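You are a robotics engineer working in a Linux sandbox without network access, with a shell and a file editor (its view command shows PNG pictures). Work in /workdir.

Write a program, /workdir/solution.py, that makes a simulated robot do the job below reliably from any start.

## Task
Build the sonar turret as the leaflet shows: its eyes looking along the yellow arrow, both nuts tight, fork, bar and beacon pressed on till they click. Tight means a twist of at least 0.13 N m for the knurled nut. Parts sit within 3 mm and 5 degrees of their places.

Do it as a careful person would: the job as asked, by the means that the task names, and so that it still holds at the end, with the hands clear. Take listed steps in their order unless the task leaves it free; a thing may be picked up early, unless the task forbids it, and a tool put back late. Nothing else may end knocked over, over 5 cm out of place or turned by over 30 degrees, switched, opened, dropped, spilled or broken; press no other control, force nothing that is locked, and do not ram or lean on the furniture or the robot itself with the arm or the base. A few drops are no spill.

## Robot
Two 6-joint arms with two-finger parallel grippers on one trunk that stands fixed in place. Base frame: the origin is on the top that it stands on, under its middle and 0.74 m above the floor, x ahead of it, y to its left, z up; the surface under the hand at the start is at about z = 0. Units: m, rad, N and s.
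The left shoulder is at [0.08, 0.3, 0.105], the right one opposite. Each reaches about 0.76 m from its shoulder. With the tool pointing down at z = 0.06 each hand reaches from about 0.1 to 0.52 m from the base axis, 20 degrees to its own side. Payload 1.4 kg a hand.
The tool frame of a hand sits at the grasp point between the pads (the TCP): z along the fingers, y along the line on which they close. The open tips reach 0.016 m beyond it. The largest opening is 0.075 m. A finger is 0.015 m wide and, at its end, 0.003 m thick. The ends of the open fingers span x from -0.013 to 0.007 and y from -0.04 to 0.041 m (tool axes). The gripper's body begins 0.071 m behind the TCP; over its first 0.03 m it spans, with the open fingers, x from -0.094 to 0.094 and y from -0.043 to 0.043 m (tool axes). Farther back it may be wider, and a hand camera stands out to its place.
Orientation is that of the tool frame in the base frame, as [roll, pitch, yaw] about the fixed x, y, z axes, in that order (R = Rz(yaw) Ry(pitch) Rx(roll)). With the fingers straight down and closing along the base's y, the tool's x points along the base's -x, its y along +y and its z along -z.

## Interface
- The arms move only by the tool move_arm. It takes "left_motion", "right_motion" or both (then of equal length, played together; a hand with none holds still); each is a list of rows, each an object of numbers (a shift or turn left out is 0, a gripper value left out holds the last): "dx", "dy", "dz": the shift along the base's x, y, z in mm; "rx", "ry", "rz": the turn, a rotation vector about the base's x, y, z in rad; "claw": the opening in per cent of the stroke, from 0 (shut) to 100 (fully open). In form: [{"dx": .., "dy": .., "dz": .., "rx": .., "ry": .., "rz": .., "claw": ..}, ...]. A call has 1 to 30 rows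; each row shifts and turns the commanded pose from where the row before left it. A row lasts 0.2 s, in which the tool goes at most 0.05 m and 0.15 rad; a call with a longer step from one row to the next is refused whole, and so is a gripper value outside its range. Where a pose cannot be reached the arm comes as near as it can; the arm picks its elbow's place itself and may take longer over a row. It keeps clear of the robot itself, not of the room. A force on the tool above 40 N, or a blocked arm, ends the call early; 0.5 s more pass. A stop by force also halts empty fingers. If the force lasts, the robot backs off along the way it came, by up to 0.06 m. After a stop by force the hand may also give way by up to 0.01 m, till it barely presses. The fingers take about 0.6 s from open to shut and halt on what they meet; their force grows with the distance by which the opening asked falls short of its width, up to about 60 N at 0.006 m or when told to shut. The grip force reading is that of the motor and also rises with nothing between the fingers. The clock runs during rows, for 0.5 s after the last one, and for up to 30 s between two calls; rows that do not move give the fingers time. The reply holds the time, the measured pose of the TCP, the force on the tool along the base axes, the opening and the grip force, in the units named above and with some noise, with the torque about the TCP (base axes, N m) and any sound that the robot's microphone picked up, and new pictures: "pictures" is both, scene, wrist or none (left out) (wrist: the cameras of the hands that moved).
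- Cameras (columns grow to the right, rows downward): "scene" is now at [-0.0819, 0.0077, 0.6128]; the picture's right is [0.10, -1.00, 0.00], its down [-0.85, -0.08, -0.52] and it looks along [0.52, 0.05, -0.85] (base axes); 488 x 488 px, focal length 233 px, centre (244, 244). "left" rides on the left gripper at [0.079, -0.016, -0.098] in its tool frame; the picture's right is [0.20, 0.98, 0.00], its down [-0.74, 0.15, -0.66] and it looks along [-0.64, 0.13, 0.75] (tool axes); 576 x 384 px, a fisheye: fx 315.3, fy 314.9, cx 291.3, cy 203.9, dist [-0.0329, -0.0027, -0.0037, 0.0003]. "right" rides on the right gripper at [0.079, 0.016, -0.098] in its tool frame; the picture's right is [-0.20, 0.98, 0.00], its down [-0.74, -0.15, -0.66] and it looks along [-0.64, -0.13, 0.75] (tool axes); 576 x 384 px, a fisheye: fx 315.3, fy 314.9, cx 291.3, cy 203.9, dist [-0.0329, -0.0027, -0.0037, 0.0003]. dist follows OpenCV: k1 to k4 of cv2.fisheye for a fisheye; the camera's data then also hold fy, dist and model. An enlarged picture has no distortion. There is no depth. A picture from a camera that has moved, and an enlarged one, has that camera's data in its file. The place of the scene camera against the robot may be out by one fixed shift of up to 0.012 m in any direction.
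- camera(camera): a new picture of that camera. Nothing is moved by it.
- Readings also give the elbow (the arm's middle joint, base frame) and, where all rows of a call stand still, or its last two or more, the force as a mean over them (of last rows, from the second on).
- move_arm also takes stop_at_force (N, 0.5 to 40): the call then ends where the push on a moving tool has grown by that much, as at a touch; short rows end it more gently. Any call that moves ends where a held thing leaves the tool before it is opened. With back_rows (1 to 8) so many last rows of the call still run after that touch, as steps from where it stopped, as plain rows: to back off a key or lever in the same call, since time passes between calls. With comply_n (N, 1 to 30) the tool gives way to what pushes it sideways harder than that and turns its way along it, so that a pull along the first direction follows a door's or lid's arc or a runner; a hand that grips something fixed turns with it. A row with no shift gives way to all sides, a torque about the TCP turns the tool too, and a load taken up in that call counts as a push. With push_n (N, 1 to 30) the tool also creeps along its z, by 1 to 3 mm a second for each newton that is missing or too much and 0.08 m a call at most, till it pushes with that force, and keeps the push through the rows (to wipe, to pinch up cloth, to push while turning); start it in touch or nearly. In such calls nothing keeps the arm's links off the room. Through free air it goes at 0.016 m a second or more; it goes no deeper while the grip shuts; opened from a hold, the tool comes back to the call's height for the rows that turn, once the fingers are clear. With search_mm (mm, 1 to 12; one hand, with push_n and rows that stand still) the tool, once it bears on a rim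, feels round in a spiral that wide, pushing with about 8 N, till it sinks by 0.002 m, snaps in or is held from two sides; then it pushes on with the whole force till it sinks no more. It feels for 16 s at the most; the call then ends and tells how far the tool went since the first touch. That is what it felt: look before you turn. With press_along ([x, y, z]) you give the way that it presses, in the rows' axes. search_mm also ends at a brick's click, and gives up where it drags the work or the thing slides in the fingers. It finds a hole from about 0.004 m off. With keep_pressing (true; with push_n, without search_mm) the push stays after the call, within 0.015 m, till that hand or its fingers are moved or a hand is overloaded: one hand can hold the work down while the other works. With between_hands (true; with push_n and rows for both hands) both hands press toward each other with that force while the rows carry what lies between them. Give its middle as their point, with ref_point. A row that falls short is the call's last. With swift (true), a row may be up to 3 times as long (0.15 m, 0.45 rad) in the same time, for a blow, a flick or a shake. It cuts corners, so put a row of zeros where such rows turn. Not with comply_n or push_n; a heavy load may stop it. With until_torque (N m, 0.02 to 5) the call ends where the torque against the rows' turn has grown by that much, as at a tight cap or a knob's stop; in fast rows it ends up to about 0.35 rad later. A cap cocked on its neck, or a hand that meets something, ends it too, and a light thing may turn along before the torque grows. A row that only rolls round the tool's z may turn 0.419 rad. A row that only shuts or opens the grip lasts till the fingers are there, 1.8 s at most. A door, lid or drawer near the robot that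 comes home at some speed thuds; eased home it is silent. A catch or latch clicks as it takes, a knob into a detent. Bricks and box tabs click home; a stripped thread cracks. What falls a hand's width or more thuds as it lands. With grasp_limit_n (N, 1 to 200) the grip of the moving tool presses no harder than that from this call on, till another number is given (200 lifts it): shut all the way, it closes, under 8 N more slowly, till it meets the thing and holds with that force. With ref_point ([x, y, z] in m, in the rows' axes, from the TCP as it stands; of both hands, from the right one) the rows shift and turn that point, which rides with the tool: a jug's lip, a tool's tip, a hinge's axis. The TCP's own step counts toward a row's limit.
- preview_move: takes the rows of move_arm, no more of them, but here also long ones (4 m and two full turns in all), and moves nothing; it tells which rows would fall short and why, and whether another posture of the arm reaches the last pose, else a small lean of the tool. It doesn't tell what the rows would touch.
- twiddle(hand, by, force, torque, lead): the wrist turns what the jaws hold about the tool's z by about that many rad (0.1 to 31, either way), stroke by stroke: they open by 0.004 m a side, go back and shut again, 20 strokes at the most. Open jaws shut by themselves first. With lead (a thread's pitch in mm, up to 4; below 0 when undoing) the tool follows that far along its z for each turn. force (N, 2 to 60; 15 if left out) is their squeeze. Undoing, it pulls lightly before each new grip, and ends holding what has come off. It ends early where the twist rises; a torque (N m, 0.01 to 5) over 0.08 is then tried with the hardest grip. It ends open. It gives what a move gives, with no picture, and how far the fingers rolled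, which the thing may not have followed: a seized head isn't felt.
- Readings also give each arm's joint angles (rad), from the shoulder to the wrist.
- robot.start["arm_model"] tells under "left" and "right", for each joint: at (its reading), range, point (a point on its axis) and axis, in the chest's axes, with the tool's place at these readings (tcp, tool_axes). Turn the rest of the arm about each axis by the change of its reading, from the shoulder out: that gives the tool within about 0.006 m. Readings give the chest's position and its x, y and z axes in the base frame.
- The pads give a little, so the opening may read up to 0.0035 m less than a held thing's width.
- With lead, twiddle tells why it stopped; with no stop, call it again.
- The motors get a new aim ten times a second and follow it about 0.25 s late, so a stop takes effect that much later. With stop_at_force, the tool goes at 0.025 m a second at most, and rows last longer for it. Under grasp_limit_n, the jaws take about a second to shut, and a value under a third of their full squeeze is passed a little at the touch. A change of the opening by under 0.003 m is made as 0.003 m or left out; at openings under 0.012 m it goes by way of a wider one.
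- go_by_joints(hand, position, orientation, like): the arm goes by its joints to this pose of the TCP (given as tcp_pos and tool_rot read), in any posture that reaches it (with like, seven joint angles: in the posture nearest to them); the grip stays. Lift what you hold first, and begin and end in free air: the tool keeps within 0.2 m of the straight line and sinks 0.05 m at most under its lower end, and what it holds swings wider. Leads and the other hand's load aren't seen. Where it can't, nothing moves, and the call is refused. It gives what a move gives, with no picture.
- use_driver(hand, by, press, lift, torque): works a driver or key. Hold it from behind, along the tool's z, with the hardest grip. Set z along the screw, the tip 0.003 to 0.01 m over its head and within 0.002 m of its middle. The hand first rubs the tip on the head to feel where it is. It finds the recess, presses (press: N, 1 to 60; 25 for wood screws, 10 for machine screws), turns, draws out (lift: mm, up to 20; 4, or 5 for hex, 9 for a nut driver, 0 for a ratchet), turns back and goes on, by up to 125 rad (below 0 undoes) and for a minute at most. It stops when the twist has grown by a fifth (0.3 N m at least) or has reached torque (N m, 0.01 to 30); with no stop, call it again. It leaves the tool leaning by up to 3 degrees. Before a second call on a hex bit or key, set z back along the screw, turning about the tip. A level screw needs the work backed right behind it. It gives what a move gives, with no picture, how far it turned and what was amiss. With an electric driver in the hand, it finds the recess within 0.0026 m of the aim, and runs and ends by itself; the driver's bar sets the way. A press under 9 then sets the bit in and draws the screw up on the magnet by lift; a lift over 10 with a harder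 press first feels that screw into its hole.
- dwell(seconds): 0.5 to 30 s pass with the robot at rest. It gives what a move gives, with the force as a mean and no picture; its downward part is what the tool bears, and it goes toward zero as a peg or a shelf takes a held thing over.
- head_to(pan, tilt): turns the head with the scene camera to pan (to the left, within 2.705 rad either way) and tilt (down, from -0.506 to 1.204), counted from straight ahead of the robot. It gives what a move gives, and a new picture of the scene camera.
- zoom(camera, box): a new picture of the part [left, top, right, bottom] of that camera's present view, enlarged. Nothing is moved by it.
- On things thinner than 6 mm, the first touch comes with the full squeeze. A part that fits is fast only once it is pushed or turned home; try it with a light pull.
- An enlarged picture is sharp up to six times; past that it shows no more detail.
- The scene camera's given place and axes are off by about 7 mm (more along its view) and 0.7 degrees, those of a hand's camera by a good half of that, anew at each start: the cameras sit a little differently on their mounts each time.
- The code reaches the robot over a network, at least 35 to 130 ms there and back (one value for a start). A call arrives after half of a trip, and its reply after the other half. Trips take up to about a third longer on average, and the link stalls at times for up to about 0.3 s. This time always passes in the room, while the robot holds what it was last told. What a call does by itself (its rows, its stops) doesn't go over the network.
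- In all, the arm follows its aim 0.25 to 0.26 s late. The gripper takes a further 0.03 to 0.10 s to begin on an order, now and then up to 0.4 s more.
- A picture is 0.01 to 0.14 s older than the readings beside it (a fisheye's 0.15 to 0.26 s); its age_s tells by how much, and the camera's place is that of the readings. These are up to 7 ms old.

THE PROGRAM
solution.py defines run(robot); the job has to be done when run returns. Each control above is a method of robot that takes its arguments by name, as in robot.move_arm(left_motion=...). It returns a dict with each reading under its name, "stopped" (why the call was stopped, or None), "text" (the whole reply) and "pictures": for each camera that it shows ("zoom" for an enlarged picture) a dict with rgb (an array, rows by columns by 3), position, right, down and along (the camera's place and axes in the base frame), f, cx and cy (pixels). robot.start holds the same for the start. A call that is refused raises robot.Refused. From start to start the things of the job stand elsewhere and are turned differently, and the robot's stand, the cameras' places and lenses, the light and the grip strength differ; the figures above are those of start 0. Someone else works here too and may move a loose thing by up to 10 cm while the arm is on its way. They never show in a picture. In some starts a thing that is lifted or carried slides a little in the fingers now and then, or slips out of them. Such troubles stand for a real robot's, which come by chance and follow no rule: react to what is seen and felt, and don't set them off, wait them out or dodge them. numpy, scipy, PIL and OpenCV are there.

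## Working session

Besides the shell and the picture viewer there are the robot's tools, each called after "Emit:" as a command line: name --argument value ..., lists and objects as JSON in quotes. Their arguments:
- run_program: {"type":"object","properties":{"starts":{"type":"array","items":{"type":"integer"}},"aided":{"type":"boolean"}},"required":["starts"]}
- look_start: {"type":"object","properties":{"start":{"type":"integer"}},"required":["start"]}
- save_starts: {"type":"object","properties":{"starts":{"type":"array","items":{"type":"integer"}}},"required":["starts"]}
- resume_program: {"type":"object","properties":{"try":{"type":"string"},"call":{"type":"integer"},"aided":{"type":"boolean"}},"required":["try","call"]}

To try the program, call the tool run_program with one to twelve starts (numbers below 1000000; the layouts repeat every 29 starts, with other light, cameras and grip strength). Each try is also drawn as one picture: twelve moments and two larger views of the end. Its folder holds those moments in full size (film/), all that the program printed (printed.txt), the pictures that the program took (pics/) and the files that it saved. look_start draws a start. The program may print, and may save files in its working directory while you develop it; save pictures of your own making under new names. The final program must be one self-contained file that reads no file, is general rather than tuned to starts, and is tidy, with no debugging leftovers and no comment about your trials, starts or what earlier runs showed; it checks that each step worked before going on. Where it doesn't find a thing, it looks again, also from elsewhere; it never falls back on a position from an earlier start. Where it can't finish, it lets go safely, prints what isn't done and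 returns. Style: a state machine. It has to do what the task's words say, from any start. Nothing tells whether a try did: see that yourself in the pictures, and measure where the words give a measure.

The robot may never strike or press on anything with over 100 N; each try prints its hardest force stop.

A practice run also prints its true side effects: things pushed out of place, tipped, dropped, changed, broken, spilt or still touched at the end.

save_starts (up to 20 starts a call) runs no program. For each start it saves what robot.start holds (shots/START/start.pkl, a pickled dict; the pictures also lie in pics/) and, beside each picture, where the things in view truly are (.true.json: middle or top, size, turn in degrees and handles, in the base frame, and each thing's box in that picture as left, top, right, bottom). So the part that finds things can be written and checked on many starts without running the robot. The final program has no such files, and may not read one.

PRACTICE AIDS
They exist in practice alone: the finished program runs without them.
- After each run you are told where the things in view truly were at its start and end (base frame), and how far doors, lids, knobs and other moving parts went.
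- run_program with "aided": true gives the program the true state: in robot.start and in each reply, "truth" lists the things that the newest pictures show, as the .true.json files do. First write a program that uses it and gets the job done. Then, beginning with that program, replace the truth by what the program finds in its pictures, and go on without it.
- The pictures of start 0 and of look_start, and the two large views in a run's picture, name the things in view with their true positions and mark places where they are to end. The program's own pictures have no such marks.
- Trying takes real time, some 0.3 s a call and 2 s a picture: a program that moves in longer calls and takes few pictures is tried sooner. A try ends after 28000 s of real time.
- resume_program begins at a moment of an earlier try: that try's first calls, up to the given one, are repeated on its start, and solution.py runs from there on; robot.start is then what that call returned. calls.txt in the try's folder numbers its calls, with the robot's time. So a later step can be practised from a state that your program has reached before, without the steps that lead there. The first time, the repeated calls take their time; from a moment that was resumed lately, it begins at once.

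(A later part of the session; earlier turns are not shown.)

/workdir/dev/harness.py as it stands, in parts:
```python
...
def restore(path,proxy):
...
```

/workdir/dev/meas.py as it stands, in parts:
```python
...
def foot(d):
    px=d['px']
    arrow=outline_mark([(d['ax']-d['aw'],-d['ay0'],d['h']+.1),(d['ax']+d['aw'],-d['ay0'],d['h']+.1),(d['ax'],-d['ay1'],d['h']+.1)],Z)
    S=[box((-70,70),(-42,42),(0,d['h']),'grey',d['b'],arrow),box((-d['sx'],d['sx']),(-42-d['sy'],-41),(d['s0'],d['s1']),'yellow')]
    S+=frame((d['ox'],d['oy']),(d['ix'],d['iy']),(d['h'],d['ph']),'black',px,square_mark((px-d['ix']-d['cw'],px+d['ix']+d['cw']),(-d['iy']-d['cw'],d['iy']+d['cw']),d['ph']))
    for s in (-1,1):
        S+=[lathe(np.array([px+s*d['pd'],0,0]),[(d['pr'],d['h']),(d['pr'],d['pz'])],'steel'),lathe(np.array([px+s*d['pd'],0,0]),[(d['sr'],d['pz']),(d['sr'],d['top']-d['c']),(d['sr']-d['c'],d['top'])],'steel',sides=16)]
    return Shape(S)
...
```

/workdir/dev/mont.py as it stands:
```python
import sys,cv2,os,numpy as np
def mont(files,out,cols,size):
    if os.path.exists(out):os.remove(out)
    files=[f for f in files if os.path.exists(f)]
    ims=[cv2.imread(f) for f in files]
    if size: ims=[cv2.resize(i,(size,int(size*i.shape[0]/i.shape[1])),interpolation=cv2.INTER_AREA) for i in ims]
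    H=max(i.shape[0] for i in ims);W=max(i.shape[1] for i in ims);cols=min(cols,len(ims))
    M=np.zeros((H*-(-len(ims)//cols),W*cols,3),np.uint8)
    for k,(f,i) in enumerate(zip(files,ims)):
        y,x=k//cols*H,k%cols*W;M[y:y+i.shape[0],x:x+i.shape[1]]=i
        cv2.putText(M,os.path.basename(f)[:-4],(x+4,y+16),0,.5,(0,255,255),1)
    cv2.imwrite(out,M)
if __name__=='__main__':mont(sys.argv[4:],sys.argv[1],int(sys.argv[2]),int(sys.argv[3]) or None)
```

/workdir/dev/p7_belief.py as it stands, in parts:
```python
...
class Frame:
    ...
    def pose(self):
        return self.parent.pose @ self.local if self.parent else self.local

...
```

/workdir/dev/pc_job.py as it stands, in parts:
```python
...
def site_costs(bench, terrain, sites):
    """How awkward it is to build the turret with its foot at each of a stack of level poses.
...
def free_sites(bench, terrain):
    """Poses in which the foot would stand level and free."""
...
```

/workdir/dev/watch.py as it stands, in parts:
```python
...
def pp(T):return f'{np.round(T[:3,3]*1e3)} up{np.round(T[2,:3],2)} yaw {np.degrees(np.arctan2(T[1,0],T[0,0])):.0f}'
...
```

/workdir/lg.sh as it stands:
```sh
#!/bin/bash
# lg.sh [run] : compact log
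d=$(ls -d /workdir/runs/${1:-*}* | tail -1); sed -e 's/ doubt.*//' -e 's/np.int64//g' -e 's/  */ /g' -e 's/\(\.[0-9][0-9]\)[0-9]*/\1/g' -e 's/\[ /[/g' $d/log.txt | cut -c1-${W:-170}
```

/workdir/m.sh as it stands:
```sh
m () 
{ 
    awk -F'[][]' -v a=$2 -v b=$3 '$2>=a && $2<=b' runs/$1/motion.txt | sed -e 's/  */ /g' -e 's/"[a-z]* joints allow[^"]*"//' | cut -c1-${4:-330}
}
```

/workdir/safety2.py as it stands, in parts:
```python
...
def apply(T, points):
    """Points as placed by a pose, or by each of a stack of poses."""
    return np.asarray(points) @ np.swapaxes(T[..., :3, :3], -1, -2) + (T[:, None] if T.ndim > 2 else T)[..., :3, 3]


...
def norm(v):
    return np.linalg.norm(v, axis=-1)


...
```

Emit:
run_program --starts '[72,65,110,152,144,102,129,120]'

```text
start 72: the program ran to its end; ended at 955 s after 583 calls; force stops 0; side effects: none; picture: runs/065_start72/film.png
truly, at the start (base frame, m): turret foot middle [0.231, 0.192, 0.036], turned 71.0 degrees; blue pan servo middle [0.159, -0.026, 0.034], turned 53.0 degrees; clamp plate middle [0.454, 0.186, 0.025], turned -134.0 degrees; sonar sensor middle [0.148, 0.104, 0.011], turned 106.0 degrees; knurled nut middle [0.326, 0.013, 0.017], turned -83.0 degrees; sensor fork middle [0.121, 0.044, 0.017], turned -64.0 degrees; top bar middle [0.43, 0.075, 0.019], turned -111.0 degrees; red beacon middle [0.23, -0.076, 0.02], turned 156.0 degrees; turret parts board middle [0.34, 0.075, 0.013], turned -134.0 degrees; leaflet middle [0.507, -0.086, 0.133], turned -134.0 degrees; teal club t-shirt middle [0.695, 0.439, 0.043], its own corners (two of the hem, then the upper outer ends) [[0.779, 0.532, 0.009], [0.692, 0.413, 0.002], [0.69, 0.582, 0.003], [0.797, 0.453, 0.001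]], the middle of its top edge [0.583, 0.367, 0.011], 13% lying open
truly, at the end (base frame, m): turret foot middle [0.315, 0.345, 0.03], turned -150.0 degrees; blue pan servo middle [0.323, 0.35, 0.038], turned -150.0 degrees; clamp plate middle [0.323, 0.35, 0.046], turned -150.0 degrees; sonar sensor middle [0.312, 0.349, 0.082], turned -150.0 degrees; knurled nut middle [0.358, 0.37, 0.054], turned 25.0 degrees; knurled nut middle [0.289, 0.331, 0.054], turned -77.0 degrees; sensor fork middle [0.315, 0.345, 0.078], turned 30.0 degrees; top bar middle [0.315, 0.345, 0.105], turned 30.0 degrees; red beacon middle [0.315, 0.345, 0.122], turned -138.0 degrees
the first nut withstood 0.34 N m
the second nut withstood 0.37 N m
The turret is built.

start 65: the program ran to its end; ended at 1027 s after 642 calls; force stops 0; side effects: none; picture: runs/065_start65/film.png
truly, at the start (base frame, m): turret foot middle [0.327, 0.287, 0.041], turned 10.0 degrees; blue pan servo middle [0.257, 0.528, 0.01], turned 34.0 degrees; clamp plate middle [0.292, 0.405, 0.025], turned -90.0 degrees; sonar sensor middle [0.129, 0.264, 0.008], turned -12.0 degrees; knurled nut middle [0.337, 0.202, 0.017], turned 20.0 degrees; sensor fork middle [0.125, 0.196, 0.01], turned 74.0 degrees; top bar middle [0.393, 0.406, 0.019], turned -91.0 degrees; red beacon middle [0.111, 0.054, 0.009], turned 21.0 degrees; leaflet middle [0.518, 0.245, 0.133], turned -90.0 degrees; turret parts board middle [0.287, 0.245, 0.013], turned -90.0 degrees
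truly, at the end (base frame, m): turret foot middle [0.286, 0.291, 0.041], turned -1.0 degrees; blue pan servo middle [0.276, 0.291, 0.049], turned -1.0 degrees; clamp plate middle [0.276, 0.291, 0.057], turned 179.0 degrees; sonar sensor middle [0.129, 0.264, 0.008], turned -12.0 degrees; knurled nut middle [0.316, 0.291, 0.065], turned 68.0 degrees; knurled nut middle [0.236, 0.292, 0.065], turned -2.0 degrees; sensor fork middle [0.286, 0.291, 0.089], turned -1.0 degrees; top bar middle [0.393, 0.406, 0.019], turned -92.0 degrees; red beacon middle [0.111, 0.054, 0.009], turned 21.0 degrees
settle: the left arm was stopped: stopped in row 4 (left hand): the held thing left the tool; the commanded pose is now the measured one
the first nut withstood 0.32 N m
the second nut withstood 0.29 N m
dislodge: there is no way to take the sensor
dislodge: there is no way to take the sensor
dislodge: there is no way to take the sensor
dislodge: there is no way to take the sensor
dislodge: there is no way to take the sensor
dislodge: there is no way to take the sensor
dislodge: there is no way to take the sensor
dislodge: there is no way to take the sensor
dislodge: there is no way to take the sensor
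Not done: the sensor, the bar, the beacon.

start 110: the program ran to its end; ended at 1274 s after 776 calls; force stops 0; side effects: none; picture: runs/065_start110/film.png
truly, at the start (base frame, m): turret foot middle [0.246, 0.279, 0.035], turned 113.0 degrees; blue pan servo middle [0.226, 0.093, 0.034], turned 78.0 degrees; clamp plate middle [0.447, 0.216, 0.025], turned -135.0 degrees; sonar sensor middle [0.146, 0.12, 0.016], turned 136.0 degrees; knurled nut middle [0.577, 0.211, 0.017], turned 15.0 degrees; sensor fork middle [0.199, -0.083, 0.018], turned 120.0 degrees; top bar middle [0.373, 0.169, 0.019], turned -42.0 degrees; red beacon middle [0.421, 0.09, 0.02], turned 164.0 degrees; turret parts board middle [0.33, 0.107, 0.013], turned -135.0 degrees; leaflet middle [0.492, -0.058, 0.133], turned -135.0 degrees; teal club t-shirt middle [0.695, 0.439, 0.043], its own corners (two of the hem, then the upper outer ends) [[0.779, 0.532, 0.009], [0.692, 0.413, 0.002], [0.69, 0.582, 0.003], [0.797, 0.453, 0.001]], the middle of its top edge [0.583, 0.367, 0.011], 13% lying open
truly, at the end (base frame, m): turret foot middle [0.324, 0.397, 0.03], turned -152.0 degrees; blue pan servo middle [0.332, 0.402, 0.038], turned -152.0 degrees; clamp plate middle [0.332, 0.401, 0.046], turned -152.0 degrees; sonar sensor middle [0.322, 0.401, 0.082], turned -152.0 degrees; knurled nut middle [0.298, 0.383, 0.054], turned -27.0 degrees; knurled nut middle [0.368, 0.421, 0.054], turned 5.0 degrees; sensor fork middle [0.324, 0.397, 0.078], turned 28.0 degrees; top bar middle [0.324, 0.397, 0.105], turned 28.0 degrees; red beacon middle [0.324, 0.397, 0.122], turned -83.0 degrees
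the first nut withstood 0.40 N m
the second nut withstood 0.37 N m
insert: the fork does not go in
insert: the fork does not go in
put_back: there is no place to lay the fork down
insert: the fork does not go in
put_back: there is no place to lay the fork down
The turret is built.

start 152: the program ran to its end; ended at 963 s after 595 calls; force stops 0; side effects: none; picture: runs/065_start152/film.png
truly, at the start (base frame, m): turret foot middle [0.327, 0.287, 0.041], turned 10.0 degrees; blue pan servo middle [0.257, 0.528, 0.01], turned 34.0 degrees; clamp plate middle [0.292, 0.405, 0.025], turned -90.0 degrees; sonar sensor middle [0.129, 0.264, 0.008], turned -12.0 degrees; knurled nut middle [0.337, 0.202, 0.017], turned 20.0 degrees; sensor fork middle [0.125, 0.196, 0.01], turned 74.0 degrees; top bar middle [0.393, 0.406, 0.019], turned -91.0 degrees; red beacon middle [0.111, 0.054, 0.009], turned 21.0 degrees; leaflet middle [0.518, 0.245, 0.133], turned -90.0 degrees; turret parts board middle [0.287, 0.245, 0.013], turned -90.0 degrees
truly, at the end (base frame, m): turret foot middle [0.285, 0.291, 0.041], turned -1.0 degrees; blue pan servo middle [0.275, 0.291, 0.049], turned -1.0 degrees; clamp plate middle [0.275, 0.291, 0.057], turned 179.0 degrees; sonar sensor middle [0.129, 0.264, 0.008], turned -12.0 degrees; knurled nut middle [0.315, 0.29, 0.065], turned -12.0 degrees; knurled nut middle [0.235, 0.292, 0.065], turned -8.0 degrees; sensor fork middle [0.285, 0.291, 0.089], turned 0.0 degrees; top bar middle [0.393, 0.406, 0.019], turned -92.0 degrees; red beacon middle [0.111, 0.054, 0.009], turned 21.0 degrees
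the first nut withstood 0.34 N m
the second nut withstood 0.32 N m
dislodge: there is no way to take the sensor
dislodge: there is no way to take the sensor
dislodge: there is no way to take the sensor
dislodge: there is no way to take the sensor
dislodge: there is no way to take the sensor
dislodge: there is no way to take the sensor
dislodge: there is no way to take the sensor
dislodge: there is no way to take the sensor
dislodge: there is no way to take the sensor
Not done: the sensor, the bar, the beacon.

start 144: the program ran to its end; ended at 988 s after 595 calls; force stops 0; side effects: none; picture: runs/065_start144/film.png
truly, at the start (base frame, m): turret foot middle [0.288, 0.174, 0.039], turned -128.0 degrees; blue pan servo middle [0.638, 0.151, 0.01], turned 150.0 degrees; clamp plate middle [0.458, 0.162, 0.025], turned -135.0 degrees; sonar sensor middle [0.241, -0.119, 0.022], turned 154.0 degrees; knurled nut middle [0.429, 0.069, 0.017], turned -179.0 degrees; knurled nut middle [0.41, 0.264, 0.017], turned 7.0 degrees; sensor fork middle [0.258, -0.037, 0.023], turned -132.0 degrees; top bar middle [0.146, 0.127, 0.008], turned 136.0 degrees; red beacon middle [0.129, 0.05, 0.009], turned -121.0 degrees; turret parts board middle [0.342, 0.052, 0.013], turned -135.0 degrees; leaflet middle [0.507, -0.111, 0.133], turned -135.0 degrees; teal club t-shirt middle [0.695, 0.439, 0.043], its own corners (two of the hem, then the upper outer ends) [[0.779, 0.532, 0.009], [0.692, 0.413, 0.002], [0.69, 0.582, 0.003], [0.797, 0.453, 0.001]], the middle of its top edge [0.583, 0.367, 0.011], 13% lying open
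truly, at the end (base frame, m): turret foot middle [0.334, 0.352, 0.03], turned -135.0 degrees; blue pan servo middle [0.342, 0.359, 0.038], turned -136.0 degrees; clamp plate middle [0.342, 0.359, 0.046], turned -136.0 degrees; sonar sensor middle [0.331, 0.356, 0.082], turned -135.0 degrees; knurled nut middle [0.313, 0.331, 0.054], turned -87.0 degrees; knurled nut middle [0.37, 0.387, 0.054], turned -44.0 degrees; sensor fork middle [0.334, 0.352, 0.078], turned 45.0 degrees; top bar middle [0.334, 0.352, 0.105], turned -135.0 degrees; red beacon middle [0.334, 0.352, 0.122], turned -154.0 degrees
the first nut withstood 0.32 N m
the second nut withstood 0.31 N m
The turret is built.

start 102: the program ran to its end; ended at 1029 s after 604 calls; force stops 0; side effects: none; picture: runs/065_start102/film.png
truly, at the start (base frame, m): turret foot middle [0.309, 0.108, 0.041], turned -135.0 degrees; blue pan servo middle [0.203, 0.181, 0.01], turned -116.0 degrees; clamp plate middle [0.458, 0.186, 0.025], turned -135.0 degrees; sonar sensor middle [0.142, 0.019, 0.022], turned 0.0 degrees; knurled nut middle [0.297, 0.201, 0.017], turned 17.0 degrees; knurled nut middle [0.52, 0.172, 0.017], turned 116.0 degrees; sensor fork middle [0.344, 0.301, 0.014], turned 145.0 degrees; top bar middle [0.137, 0.122, 0.008], turned -8.0 degrees; red beacon middle [0.319, -0.047, 0.02], turned -113.0 degrees; turret parts board middle [0.341, 0.077, 0.013], turned -135.0 degrees; leaflet middle [0.504, -0.087, 0.133], turned -135.0 degrees; teal club t-shirt middle [0.695, 0.439, 0.043], its own corners (two of the hem, then the upper outer ends) [[0.779, 0.532, 0.009], [0.692, 0.413, 0.002], [0.69, 0.582, 0.003], [0.797, 0.453, 0.001]], the middle of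 its top edge [0.583, 0.367, 0.011], 13% lying open
truly, at the end (base frame, m): turret foot middle [0.309, 0.108, 0.041], turned -135.0 degrees; blue pan servo middle [0.317, 0.115, 0.049], turned -135.0 degrees; clamp plate middle [0.317, 0.115, 0.057], turned -135.0 degrees; sonar sensor middle [0.306, 0.112, 0.093], turned -134.0 degrees; knurled nut middle [0.288, 0.087, 0.065], turned -44.0 degrees; knurled nut middle [0.345, 0.144, 0.065], turned 24.0 degrees; sensor fork middle [0.31, 0.108, 0.089], turned 46.0 degrees; top bar middle [0.31, 0.108, 0.116], turned 46.0 degrees; red beacon middle [0.31, 0.108, 0.133], turned 162.0 degrees
the first nut withstood 0.27 N m
the second nut withstood 0.25 N m
The turret is built.

start 129: the program ran to its end; ended at 922 s after 542 calls; force stops 0; side effects: none; picture: runs/065_start129/film.png
truly, at the start (base frame, m): turret foot middle [0.33, 0.274, 0.036], turned 49.0 degrees; blue pan servo middle [0.313, -0.017, 0.034], turned -21.0 degrees; clamp plate middle [0.45, 0.171, 0.025], turned -135.0 degrees; sonar sensor middle [0.25, -0.074, 0.022], turned -25.0 degrees; knurled nut middle [0.417, 0.224, 0.017], turned 19.0 degrees; knurled nut middle [0.443, 0.272, 0.017], turned 109.0 degrees; sensor fork middle [0.135, -0.04, 0.018], turned 92.0 degrees; top bar middle [0.191, -0.136, 0.019], turned -131.0 degrees; red beacon middle [0.306, -0.115, 0.02], turned -84.0 degrees; turret parts board middle [0.334, 0.061, 0.013], turned -135.0 degrees; leaflet middle [0.499, -0.101, 0.133], turned -135.0 degrees; teal club t-shirt middle [0.695, 0.439, 0.043], its own corners (two of the hem, then the upper outer ends) [[0.779, 0.532, 0.009], [0.692, 0.413, 0.002], [0.69, 0.582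, 0.003], [0.797, 0.453, 0.001]], the middle of its top edge [0.583, 0.367, 0.011], 13% lying open
truly, at the end (base frame, m): turret foot middle [0.333, 0.348, 0.03], turned 31.0 degrees; blue pan servo middle [0.324, 0.343, 0.038], turned 31.0 degrees; clamp plate middle [0.324, 0.344, 0.046], turned -149.0 degrees; sonar sensor middle [0.335, 0.344, 0.082], turned 32.0 degrees; knurled nut middle [0.29, 0.323, 0.054], turned -17.0 degrees; knurled nut middle [0.359, 0.364, 0.054], turned 72.0 degrees; sensor fork middle [0.333, 0.348, 0.078], turned 32.0 degrees; top bar middle [0.333, 0.348, 0.105], turned 32.0 degrees; red beacon middle [0.333, 0.348, 0.122], turned -152.0 degrees
the first nut withstood 0.35 N m
the second nut withstood 0.35 N m
The turret is built.

start 120: the program ran to its end; ended at 978 s after 601 calls; force stops 0; side effects: none; picture: runs/065_start120/film.png
truly, at the start (base frame, m): turret foot middle [0.249, 0.181, 0.037], turned -50.0 degrees; blue pan servo middle [0.281, -0.011, 0.034], turned 44.0 degrees; clamp plate middle [0.456, 0.177, 0.025], turned -135.0 degrees; sonar sensor middle [0.294, 0.245, 0.008], turned -74.0 degrees; knurled nut middle [0.199, 0.1, 0.017], turned -173.0 degrees; knurled nut middle [0.461, 0.252, 0.017], turned 111.0 degrees; sensor fork middle [0.109, -0.039, 0.018], turned -27.0 degrees; top bar middle [0.305, -0.115, 0.019], turned 45.0 degrees; red beacon middle [0.181, -0.168, 0.009], turned 46.0 degrees; turret parts board middle [0.338, 0.068, 0.013], turned -135.0 degrees; leaflet middle [0.501, -0.096, 0.133], turned -135.0 degrees; teal club t-shirt middle [0.695, 0.439, 0.043], its own corners (two of the hem, then the upper outer ends) [[0.779, 0.532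, 0.009], [0.692, 0.413, 0.002], [0.69, 0.582, 0.003], [0.797, 0.453, 0.001]], the middle of its top edge [0.583, 0.367, 0.011], 13% lying open
truly, at the end (base frame, m): turret foot middle [0.34, 0.38, 0.03], turned 44.0 degrees; blue pan servo middle [0.332, 0.373, 0.038], turned 44.0 degrees; clamp plate middle [0.333, 0.373, 0.046], turned -137.0 degrees; sonar sensor middle [0.343, 0.376, 0.082], turned 44.0 degrees; knurled nut middle [0.362, 0.4, 0.054], turned -148.0 degrees; knurled nut middle [0.304, 0.345, 0.054], turned 121.0 degrees; sensor fork middle [0.34, 0.38, 0.078], turned 44.0 degrees; top bar middle [0.34, 0.38, 0.105], turned -136.0 degrees; red beacon middle [0.34, 0.38, 0.122], turned 72.0 degrees
the first nut withstood 0.32 N m
the second nut withstood 0.29 N m
The turret is built.
```

```bash
cd /workdir; W=170 ./lg.sh 065_start110 | grep -v 'see \|twist' | awk '/fetch the fork/{p=1} /fetch the sensor/{p=0} p' | cut -c1-150 | head -90; ls runs/065_start152/; python dev/mont.py pics/m.png 2 640 runs/065_start152/survey0[14]*.jpg
```

```text
[420] == fetch the fork t=716 cpu=44
[420] plan 2.64 left (4, 7) toolz [-0.58 -0.34 -0.74] stops 0
[424] find fork [184. -93. 15.] up[0.01 0.94 0.35] yaw 120
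[425] identify fork True [185. -92. 15.] up[0.01 0.94 0.35] yaw 119
[425] == fetch the fork t=724 cpu=47
[425] plan 0.80 left (0, 4) toolz [-0.56 -0.31 -0.77] stops 0
[428] find fork [185. -92. 15.] up[0. 0.94 0.35] yaw 120
[429] identify fork True [184. -92. 14.] up[0.01 0.94 0.35] yaw 119
[434] shut 57.7/57.8
[435] == deliver the fork t=736 cpu=50
[440] == insert the fork t=749 cpu=54
[440] offer toolz [0.42 -0.69 -0.59] q [0.99 0.38 0.37 1.32 -0.86 -0.9 ]
[442] inspect True [-0.84 0.33 15.42 -2.57 0.48 0.03]
[444] wiggle [0.06 0.31 4.86 0.69 -0.12 0.58]
[445] inspect True [-0.64 0.02 5.81 -0.39 0.07 0.88]
[448] inspect True [-0.96 -1.14 16.27 -0.65 -0.01 -0.15]
[451] wiggle [-0.77 0.62 5.11 0.87 -0.02 0.64]
[452] inspect True [-0.48 0.66 5.2 0.9 -0.18 0.64]
[455] inspect True [0.82 -0.53 16.83 -0.77 0.16 0.09]
[457] wiggle [-0.41 0.86 5.59 0.95 -0.39 0.27]
[458] inspect True [-0.67 0.45 6.01 0.84 -0.4 0.35]
[461] inspect True [0.26 0.3 16.76 -0.07 -0.4 0.03]
[464] wiggle [-0.26 0.62 5.82 0.61 0.32 0.2 ]
[465] inspect True [-0.64 0.62 6.51 0.47 0.58 0.18]
[468] inspect True [0.87 0.18 16.94 0.01 -0.34 -0.23]
[471] wiggle [-0.14 -0.18 6.54 1.06 -0.42 0.86]
[472] inspect True [-0.46 -0.09 7.01 0.92 -0.13 0.9 ]
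[474] inspect True [-0.07 -0.43 14.01 0.19 -0.07 0.52]
[477] wiggle [-0.28 0.58 5.95 0.56 0.03 0.09]
[478] inspect True [-0.57 0.73 6.79 0.62 -0.04 0.2 ]
[479] PRINT insert: the fork does not go in
[479] == recover the fork t=818 cpu=57
[481] == deliver the fork t=820 cpu=57
[484] == insert the fork t=821 cpu=58
[484] offer toolz [0.42 -0.75 -0.5 ] q [1.01 0.48 0.34 1.39 -0.9 -0.8 ]
[486] inspect True [-0.23 0.58 14.81 -0.92 0.84 -0.07]
[488] wiggle [-0.66 0.07 6.72 1.18 -0.31 0.71]
[489] inspect True [-0.91 0.04 6.97 1.13 -0.23 0.94]
[492] inspect True [-0.09 -0.63 15.5 -0.28 0.22 -0.09]
[495] wiggle [-0.13 0.65 6.21 0.95 -0.19 0.87]
[496] inspect True [-0.55 0.79 7.06 0.93 -0.35 1. ]
[499] inspect True [0.32 -0.47 15.49 -0.08 -0.04 -0.03]
[502] wiggle [-0.52 1.06 6.46 0.75 -0.66 0.4 ]
[503] inspect True [-0.87 0.77 6.89 0.66 -0.72 0.51]
[506] inspect True [1.5 0.84 15.83 0.39 -0.56 -0.29]
[509] wiggle [-0.27 1.27 6.73 0.71 0.22 0.69]
[510] inspect True [-0.75 0.83 7.03 0.58 0.34 0.81]
[512] inspect True [-0.7 0.24 14.26 0.08 0.53 0.2 ]
[515] wiggle [-0.36 0.31 6.67 0.57 -0.36 0.45]
[516] inspect True [-0.79 0.7 7.44 0.65 -0.33 0.52]
[519] inspect True [1.13 -0.24 15.13 -0.15 -0.33 -0.25]
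[522] wiggle [-0.79 1.04 6.77 1.29 -0.38 0.89]
[523] inspect True [-0.83 0.79 7.09 1.16 -0.4 0.94]
[524] PRINT insert: the fork does not go in
[524] == recover the fork t=891 cpu=61
[526] == put_back the fork t=893 cpu=61
[526] PRINT put_back: there is no place to lay the fork down
[526] == recover the fork t=893 cpu=61
[528] == deliver the fork t=896 cpu=62
[531] == insert the fork t=897 cpu=62
[531] offer toolz [0.44 -0.76 -0.48] q [1.02 0.51 0.33 1.42 -0.92 -0.77]
[533] inspect True [-0.7 -0.58 16.02 -0.25 0.66 0.04]
[536] wiggle [-0.37 0.47 6.08 1.04 -0.61 0.47]
[537] inspect True [-0.71 0.95 7.04 1.06 -0.49 0.58]
[540] inspect True [1.28 -0.54 15.62 -0.67 -0.24 -0.41]
[543] wiggle [-0.58 0.91 6.62 0.78 -0.22 0.72]
[544] inspect True [-0.75 0.92 7.38 0.84 -0.21 0.91]
[547] inspect True [0.92 -0.18 14.45 -0.34 0.06 -0.43]
[550] wiggle [-1.03 1.5 7.43 0.99 -0.8 0.55]
[551] inspect True [-1. 0.95 7.44 0.83 -0.84 0.6 ]
[554] inspect True [0.26 0.06 15.4 0.09 -0.42 -0.05]
[557] wiggle [-0.3 1.57 7.27 0.74 -0.16 0.79]
[558] inspect True [-0.75 1.15 7.4 0.63 0.06 0.86]
[561] inspect True [0.66 0.3 16.81 0.25 -0.64 -0.18]
[564] wiggle [-0.33 0.7 7.65 1.26 -0.48 0.68]
[565] inspect True [-0.63 0.89 7.84 1.12 -0.1 0.62]
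[568] inspect True [1.47 -0.71 15.21 -0.34 -0.2 -0.34]
[571] wiggle [-0.24 1.12 6.91 1.15 -0.54 0.56]
[572] inspect True [-0.57 0.91 6.6 1.21 -0.74 0.61]
[573] PRINT insert: the fork does not go in
[573] == recover the fork t=969 cpu=66
[575] == put_back the fork t=971 cpu=66
[575] PRINT put_back: there is no place to lay the fork down
[575] == recover the fork t=971 cpu=66
[577] == deliver the fork t=974 cpu=66
[580] == insert the fork t=975 cpu=66
[580] offer toolz [0.44 -0.76 -0.48] q [1.01 0.51 0.32 1.42 -0.92 -0.77]
[582] inspect True [0.55 0.01 15.57 0.04 -0.37 0.45]
[585] wiggle [-0.14 1.04 7.11 0.62 -0.68 0.33]
[586] inspect True [-0.24 0.88 7.46 0.55 -0.63 0.42]
calls.txt
ck_034_servo.pkl
ck_117_plate.pkl
ck_143_nut.pkl
ck_292_nut.pkl
ck_434_fork.pkl
ck_488_sensor.pkl
film
film.png
fits
log.txt
motion.txt
pics
printed.txt
solution.py
survey011.jpg
survey042.jpg
survey501.jpg
survey514.jpg
survey527.jpg
survey540.jpg
survey553.jpg
survey566.jpg
survey579.jpg
survey592.jpg
```

View /workdir/pics/m.png

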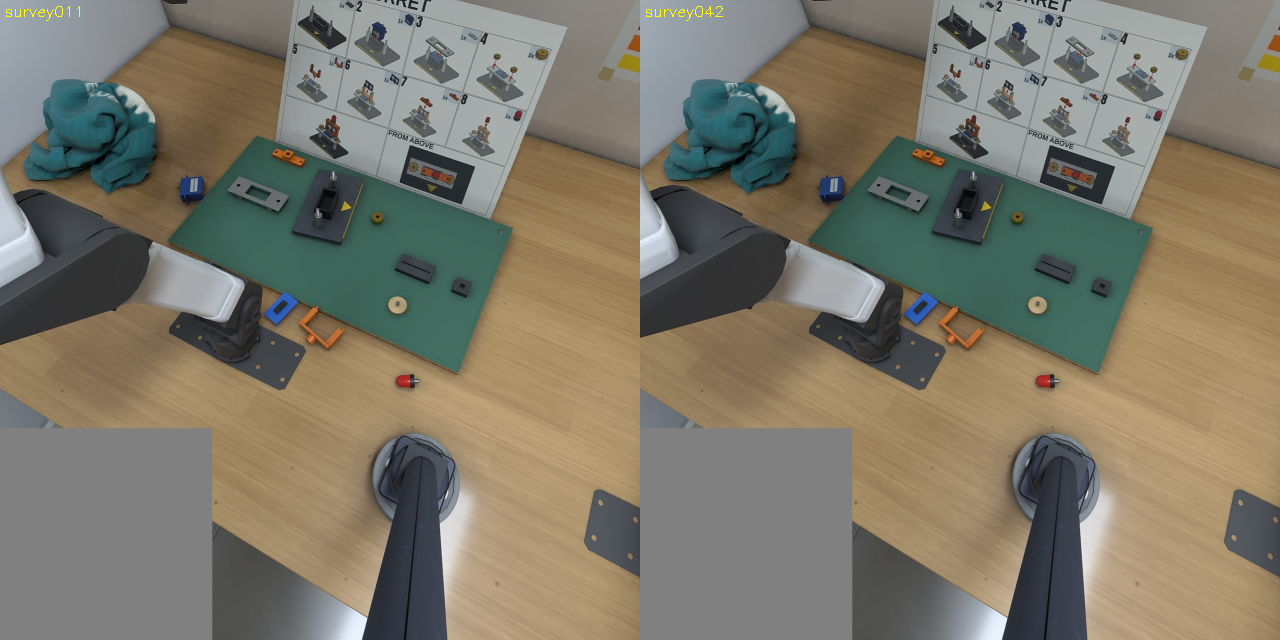

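```bash
cd /workdir; W=170 ./lg.sh 065_start110 | grep -v 'see \|twist' | awk -F'[][]' '$2>=586 && $2<=660' | cut -c1-150 | head -50; . ./m.sh; m 065_start110 441 457 150; ls runs/065_start110/film; ls runs/065_start110/fits | awk -F_ '$1>=442 && $1<=452'
```

```text
[586] inspect True [-0.24 0.88 7.46 0.55 -0.63 0.42]
[589] inspect True [-0.06 -0.23 14.57 -0.15 0.19 -0.33]
[592] wiggle [-0.11 0.53 7.76 1.2 -0.23 0.9 ]
[593] inspect True [-0.54 0.8 8.02 1.13 0.18 0.99]
[596] inspect True [0.63 0.07 15.66 0.22 -0.34 -0.02]
[599] wiggle [-0.15 1.38 6.82 0.87 -0.56 0.37]
[600] inspect True [-0.51 1. 6.94 0.8 -0.31 0.55]
[603] inspect True [1.12 0.6 16.03 0.15 -0.65 -0.04]
[606] wiggle [-0.09 1.51 7.6 0.81 -0.49 0.71]
[607] inspect True [-0.45 1.1 7.61 0.63 -0.25 0.69]
[610] inspect True [0.99 0.27 15.9 -0.13 -0.51 -0.16]
[613] wiggle [-0.48 1.47 6.89 1.05 -0.71 0.86]
[614] inspect True [-0.5 1.4 6.73 0.98 -0.58 0.65]
[617] inspect True [1.24 -0.03 16.12 -0.24 -0.36 -0.15]
[620] wiggle [-0.46 -0.55 1.64 -0.23 0.78 -0. ]
[621] inspect False [0.03 -0.8 1.36 -0.6 1. -0.25]
[624] == fasten the fork t=1049 cpu=70
[625] inspect True [-0.15 1.61 6.4 -0.77 0.24 0.02]
[627] inspect True [1.97 2.23 2.58 -1.89 0.09 -0.36]
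[630] inspect True [0.6 1.69 1.7 -1.84 0.13 -0.49]
[633] press 9 [-1.06 -0.97 0.72] [-0.28, 0.61, 9.94]
[634] press 16 [-1.15 -0.86 -0.39] [-1.6, 0.13, 15.37]
[635] move_arm {} None ['heard: snap']
[635] press 21 [-1.45 -0.86 -1.63] [-1.56, -0.16, 19.42]
[638] inspect True [0.42 2.04 1.09 -1.32 0.35 -0.68]
[638] checkpoint sensor
[638] == fetch the sensor t=1072 cpu=72
[638] plan 7.29 left (2, 40) toolz [-0. -0.59 -0.8 ] stops 108
[641] identify sensor True [143. 115. 20.] up[-0.46 0.88 0.16] yaw 137
[646] shut 45.5/46.0
[647] == deliver the sensor t=1084 cpu=74
[648] set_down sensor [280. 125. 11.] up[0. 0.39 0.92] yaw 120 toolz [0.58 0.32 -0.75]
[655] identify sensor True [280. 124. 11.] up[-0. 0.31 0.95] yaw 118
[655] == fetch the sensor t=1096 cpu=76
[655] plan 1.12 left (2, 0) toolz [-0.27 -0.15 -0.95] stops 0
[659] identify sensor True [277. 124. 13.] up[0. 0.38 0.92] yaw 118
[441] l n2 t750.0 q [ 0.99 0.41 0.37 1.31 -0.86 -0.9 ] off [ 0.5 -0.4 -0.2 -0.1 0.2 -0.3] w57.4 F [-0.4, -0.1, 0.9] []
[443] l n2 t751.4 q [ 1. 0.46 0.37 1.33 -0.88 -0.86] off [-0.5 -0. 0.2 -0. 0.2 0.1] w57.4 F [-0.1, -0.9, -0.4] []
[444] l n29 t757.8 q [ 1. 0.48 0.38 1.31 -0.89 -0.85] off [ 1.5 -1.2 9. -2.1 -0.8 1.4] w57.4 F [-1.5, -1.4, 2.6] []
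[446] l n7 t760.0 q [ 1.01 0.47 0.36 1.35 -0.9 -0.83] off [-0.5 -0.6 -1.8 -0.4 -0.1 0.3] w57.4 F [0.3, 0.0, -1.1] []
[447] l n2 t761.1 q [ 1. 0.47 0.34 1.37 -0.89 -0.83] off [ 0.6 1.2 0.6 0. 0.2 -0.2] w57.4 F [0.0, 1.6, 0.0] []
[449] l n2 t762.3 q [ 1. 0.48 0.36 1.35 -0.89 -0.82] off [-0. 0.1 1.7 0.4 -0.2 -0.1] w57.4 F [-0.5, 0.3, 0.2] []
[450] l n2 t763.3 q [ 1. 0.48 0.37 1.35 -0.9 -0.82] off [-0.3 -1.4 0.9 -0.3 -0.1 0.1] w57.4 F [-0.5, -1.3, 0.5] []
[451] l n29 t769.6 q [ 1.01 0.51 0.37 1.33 -0.91 -0.82] off [ 3. -0.5 9.4 -2.3 -0.8 1.4] w57.4 F [-0.2, -0.7, 3.1] []
[453] l n8 t772.1 q [ 1.01 0.49 0.35 1.36 -0.9 -0.81] off [ 0.7 1.1 -2.4 -0.4 -0.2 0.2] w57.4 F [-0.1, 0.3, -1.1] []
[454] l n2 t773.0 q [ 1.01 0.47 0.35 1.36 -0.89 -0.83] off [-0.8 -0. 0.8 0.4 0.3 0.2] w57.4 F [0.8, -0.3, -0.1] []
[456] l n2 t774.3 q [ 1. 0.49 0.35 1.35 -0.89 -0.82] off [-0.3 0.3 0.6 0.4 0. -0.2] w57.4 F [-0.6, -0.4, -0.2] []
[457] l n29 t780.7 q [ 1.01 0.52 0.36 1.34 -0.91 -0.81] off [ 1.6 -1.5 9.7 -2.5 -0.6 1.1] w57.4 F [-1.6, -0.5, 3.8] []
00_0s.png
01_39s.png
02_78s.png
03_125s.png
04_187s.png
05_274s.png
06_441s.png
07_618s.png
08_804s.png
09_943s.png
10_1105s.png
11_1274s.png
442_5foot.jpg
442_6servo.jpg
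442_7fork.jpg
442_7fork.pk
445_0fork.jpg
445_8foot.jpg
445_9servo.jpg
448_1foot.jpg
448_2servo.jpg
448_3fork.jpg
452_4foot.jpg
452_5servo.jpg
452_6fork.jpg
```

```bash
cd /workdir/dev; cat > t10.py <<'EOF'
from t7 import *
job=restore(sys.argv[1],None);job.boldness=0
space=job.space([job.foot]);sites=free_sites(job,space.terrain);c=site_costs(job,space.terrain,sites)
print(len(sites),'stay',site_costs(job,space.terrain,job.foot.pose[None]))
seen=[]
for i in np.argsort(c):
    if all(norm(sites[i][:3,3]-p)>.03 for p in seen):
        seen.append(sites[i][:3,3]);print(f'{c[i]:.2f}',pp(sites[i]),np.round(apply(inv(job.board),sites[i][:3,3])*1e3))
    if len(seen)>10:break
EOF
OMP_NUM_THREADS=1 python t10.py '/workdir/runs/065_start152/ck_034*'
```

```text
178 stay [5.16]
3.04 [291. 290.  14.] up[0. 0. 1.] yaw 0 [-45.  -1.  14.]
3.88 [276. 262.  14.] up[0. 0. 1.] yaw 60 [-18. -16.  14.]
4.25 [313. 267.  14.] up[0. 0. 1.] yaw 15 [-23.  21.  14.]
4.87 [281. 231.  14.] up[0. 0. 1.] yaw 60 [ 13. -11.  14.]
5.40 [327. 299.  14.] up[0. 0. 1.] yaw 0 [-55.  35.  14.]
6.96 [259. 209.  14.] up[0. 0. 1.] yaw 45 [ 36. -33.  14.]
7.79 [350. 274.  14.] up[0. 0. 1.] yaw 0 [-30.  58.  14.]
```

```bash
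cd /workdir; python dev/mont.py pics/m.png 3 500 runs/065_start110/film/08* runs/065_start110/film/09* runs/065_start110/fits/445_0fork.jpg runs/065_start110/fits/445_8foot.jpg runs/065_start110/fits/600*fork.jpg runs/065_start110/fits/621*fork.jpg
```

```text
(no output)
```

View /workdir/pics/m.png

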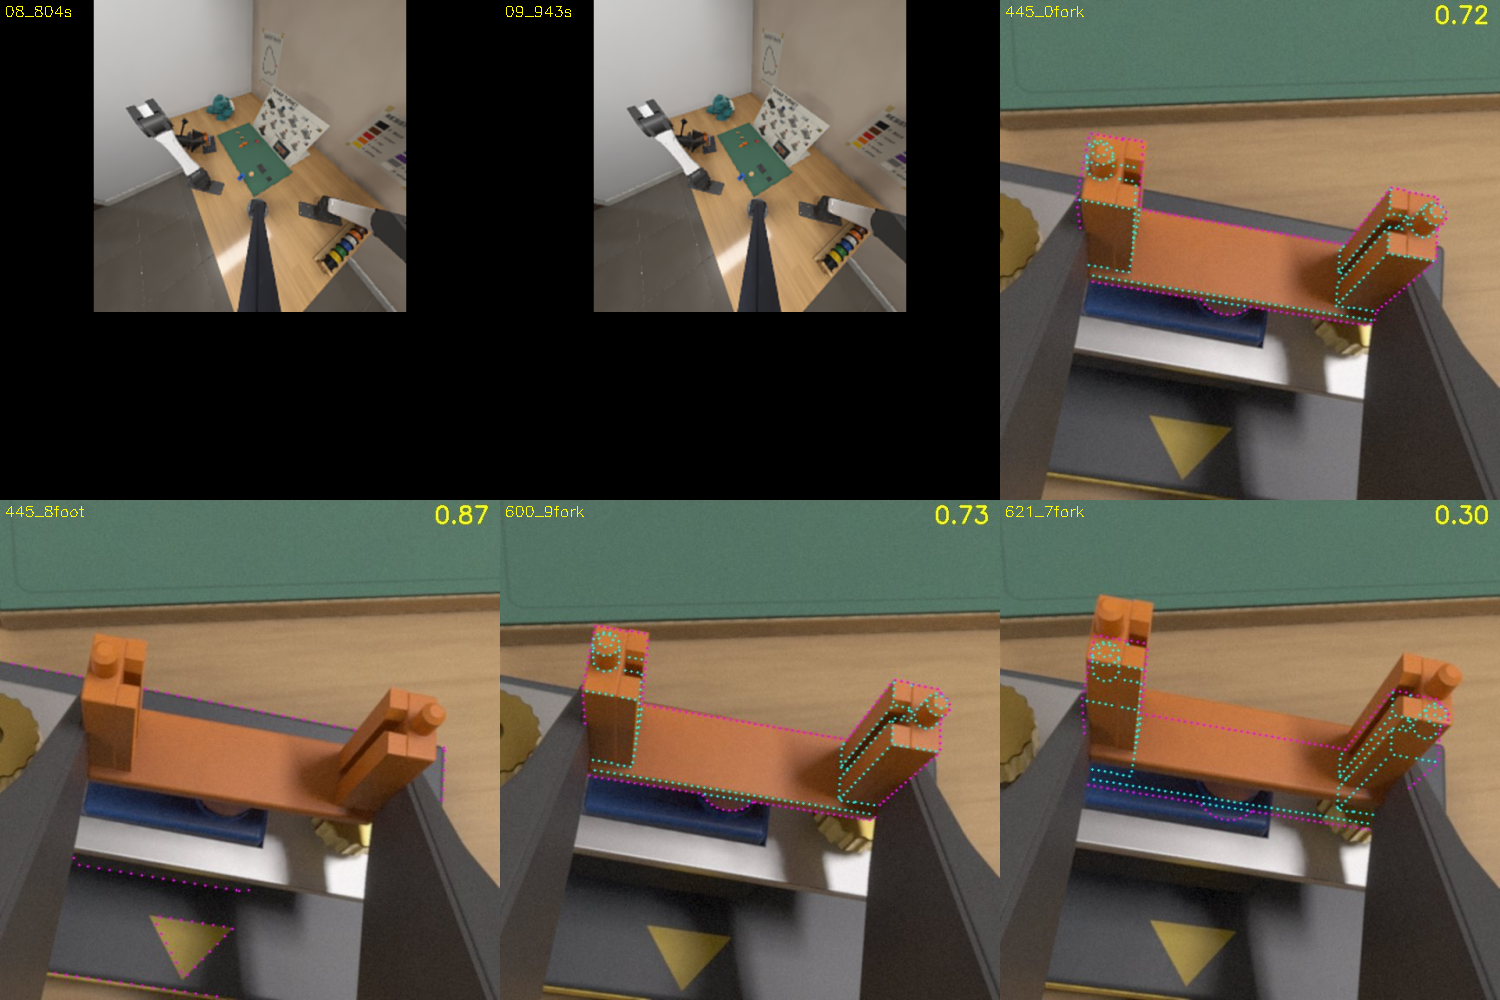

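```bash
cd /workdir; W=170 ./lg.sh 065_start110 | awk -F'[][]' '($2>=417 && $2<=420)||($2>=438 && $2<=452)||($2>=624 && $2<=638)||($2>=664 && $2<=690)' | grep -v twist | cut -c1-110; python dev/mont.py pics/m.png 3 500 runs/065_start110/fits/439*foot.jpg runs/065_start110/fits/44[05]*servo.jpg runs/065_start110/fits/638*.jpg runs/065_start110/fits/627*foot.jpg
```

```text
[418] PRINT the second nut withstood 0.37 N m
[419] see foot 0.90 e [-0.91 0.06 -0.93 -0.25 0.38 -0.1 ]
[419] see plate 0.85 e [-0.04 -0.38 -0.43 0.55 -0.28 0.33]
[419] see nut 0.81 e [-0.17 0. 0.27 -0.01 -0.05 0.36]
[419] inspect True [-0.11 0.1 0.01 0.48 0.18 -0. ]
[420] see foot 0.90 e [0.04 0.14 -0.05 -0.24 0.09 -0.12]
[420] see plate 0.85 e [0.05 -0.11 -0.29 0.36 -0.33 0.21]
[420] see nut 0.79 e [-0.15 -0.08 0.45 0.01 -0.1 -0.13]
[420] inspect True [-0.04 0.07 0.03 0.01 0.01 -0. ]
[420] checkpoint fork
[420] == fetch the fork t=716 cpu=44
[420] plan 2.64 left (4, 7) toolz [-0.58 -0.34 -0.74] stops 0
[440] see foot 0.81 e [-0.06 -0.1 -0.42 -0.42 0.31 0.04]
[440] see servo 0.46 e [-0.4 0.53 -0.6 -0.63 -0.52 0.15]
[440] == insert the fork t=749 cpu=54
[440] offer toolz [0.42 -0.69 -0.59] q [0.99 0.38 0.37 1.32 -0.86 -0.9 ]
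[442] see foot 0.84 e [-0.17 0.03 -0.03 -0.21 0.07 -0.01]
[442] see servo 0.66 e [-0.21 0.28 -0.69 -0.46 -0.22 0.46]
[442] see fork 0.57 e [0.49 -0.08 -0.96 2.5 0.48 0.48]
[442] inspect True [-0.84 0.33 15.42 -2.57 0.48 0.03]
[444] wiggle [0.06 0.31 4.86 0.69 -0.12 0.58]
[445] see foot 0.87 e [-0.7 -0.64 -1.46 -0.64 0.05 -0.43]
[445] see servo 0.74 e [0.12 1.09 -0.2 -0.67 -0.13 0.23]
[445] see fork 0.72 e [0.13 -0.24 -0.02 1.18 0.8 0.05]
[445] inspect True [-0.64 0.02 5.81 -0.39 0.07 0.88]
[448] see foot 0.90 e [-0.04 -0.73 -0.36 -0.65 -0.17 -0.09]
[448] see servo 0.74 e [0.17 0.15 0.46 -0.01 0.15 -0.08]
[448] see fork 0.71 e [0.04 -0.14 -0.08 0.5 0.21 -0.01]
[448] inspect True [-0.96 -1.14 16.27 -0.65 -0.01 -0.15]
[451] wiggle [-0.77 0.62 5.11 0.87 -0.02 0.64]
[452] see foot 0.85 e [0.39 0.42 0.44 0.55 0.28 -0.04]
[452] see servo 0.73 e [-0.25 -0.41 -0.58 0.15 -0.23 0.09]
[452] see fork 0.71 e [0.05 -0.08 -0.08 0.29 0.21 -0.07]
[452] inspect True [-0.48 0.66 5.2 0.9 -0.18 0.64]
[624] == fasten the fork t=1049 cpu=70
[625] see foot 0.88 e [-0.26 -0.16 -0.41 0.32 -0.12 -0.14]
[625] see servo 0.81 e [0.42 0.08 0.35 0.02 0.14 -0.01]
[625] see fork 0.55 e [0.99 -1.63 5.2 0.94 0.24 0.03]
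[625] inspect True [-0.15 1.61 6.4 -0.77 0.24 0.02]
[627] see foot 0.79 e [0.47 1.02 0.55 0.29 -0.02 -0.27]
[627] see servo 0.24 e [-0.15 0.6 0.31 0.55 0.1 0.46]
[627] see fork 0.81 e [-1. -2.01 -4.28 1.02 0.68 -0.42]
[627] inspect True [1.97 2.23 2.58 -1.89 0.09 -0.36]
[630] see foot 0.81 e [-1.14 1.18 1.47 0.41 0.45 0.15]
[630] see servo 0.75 e [-0.46 -1.23 -1.1 1.09 0.74 -0.34]
[630] see fork 0.82 e [1.27 0.77 -0.25 0.25 0.13 -0.29]
[630] inspect True [0.6 1.69 1.7 -1.84 0.13 -0.49]
[633] press 9 [-1.06 -0.97 0.72] [-0.28, 0.61, 9.94]
[634] press 16 [-1.15 -0.86 -0.39] [-1.6, 0.13, 15.37]
[635] move_arm {} None ['heard: snap']
[635] press 21 [-1.45 -0.86 -1.63] [-1.56, -0.16, 19.42]
[638] see foot 0.80 e [-0.69 0.16 1.2 0.41 0.51 0.15]
[638] see servo 0.67 e [0.47 -0.91 0.55 0.33 0.01 -0. ]
[638] see fork 0.77 e [0.81 -2.62 1.23 1.37 0.33 -0.67]
[638] inspect True [0.42 2.04 1.09 -1.32 0.35 -0.68]
[638] checkpoint sensor
[638] == fetch the sensor t=1072 cpu=72
[638] plan 7.29 left (2, 40) toolz [-0. -0.59 -0.8 ] stops 108
[665] shut 45.2/46.0
[666] == deliver the sensor t=1109 cpu=77
[667] see sensor 0.84 e [-0.32 -0.17 0.36 1.23 0.76 -0.58]
[667] set_down sensor [293. 138. 11.] up[0. 0.39 0.92] yaw -30 toolz [0.17 0.35 -0.92]
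[674] see sensor 0.85 e [0.96 1.8 2.28 -1.42 1.11 -0.85]
[674] identify sensor True [293. 139. 12.] up[-0.01 0.36 0.93] yaw -31
[674] == fetch the sensor t=1124 cpu=80
[674] plan 1.16 left (2, 0) toolz [0.18 0.31 -0.93] stops 0
[678] see sensor 0.84 e [0.15 0.38 1.09 -0.1 -0.09 0.17]
[678] identify sensor True [293. 139. 12.] up[-0. 0.36 0.93] yaw -31
[681] see sensor 0.82 e [0.08 0.06 0.29 -0.01 0.05 -0.07]
[684] shut 45.2/46.0
[685] == deliver the sensor t=1134 cpu=80
[686] see sensor 0.79 e [-0.72 -0.58 0.36 0.15 -0.22 0.36]
[689] see servo 0.70 e [0.83 -2.12 0.06 -0.24 0.1 -0.45]
[689] see fork 0.82 e [-0.59 1.57 1.22 0.29 0.1 0.34]
[689] == insert the sensor t=1143 cpu=81
[689] offer toolz [-0.01 0.01 -1. ] q [0.54 0.01 0.15 1.38 -0.02 -1.58]
```

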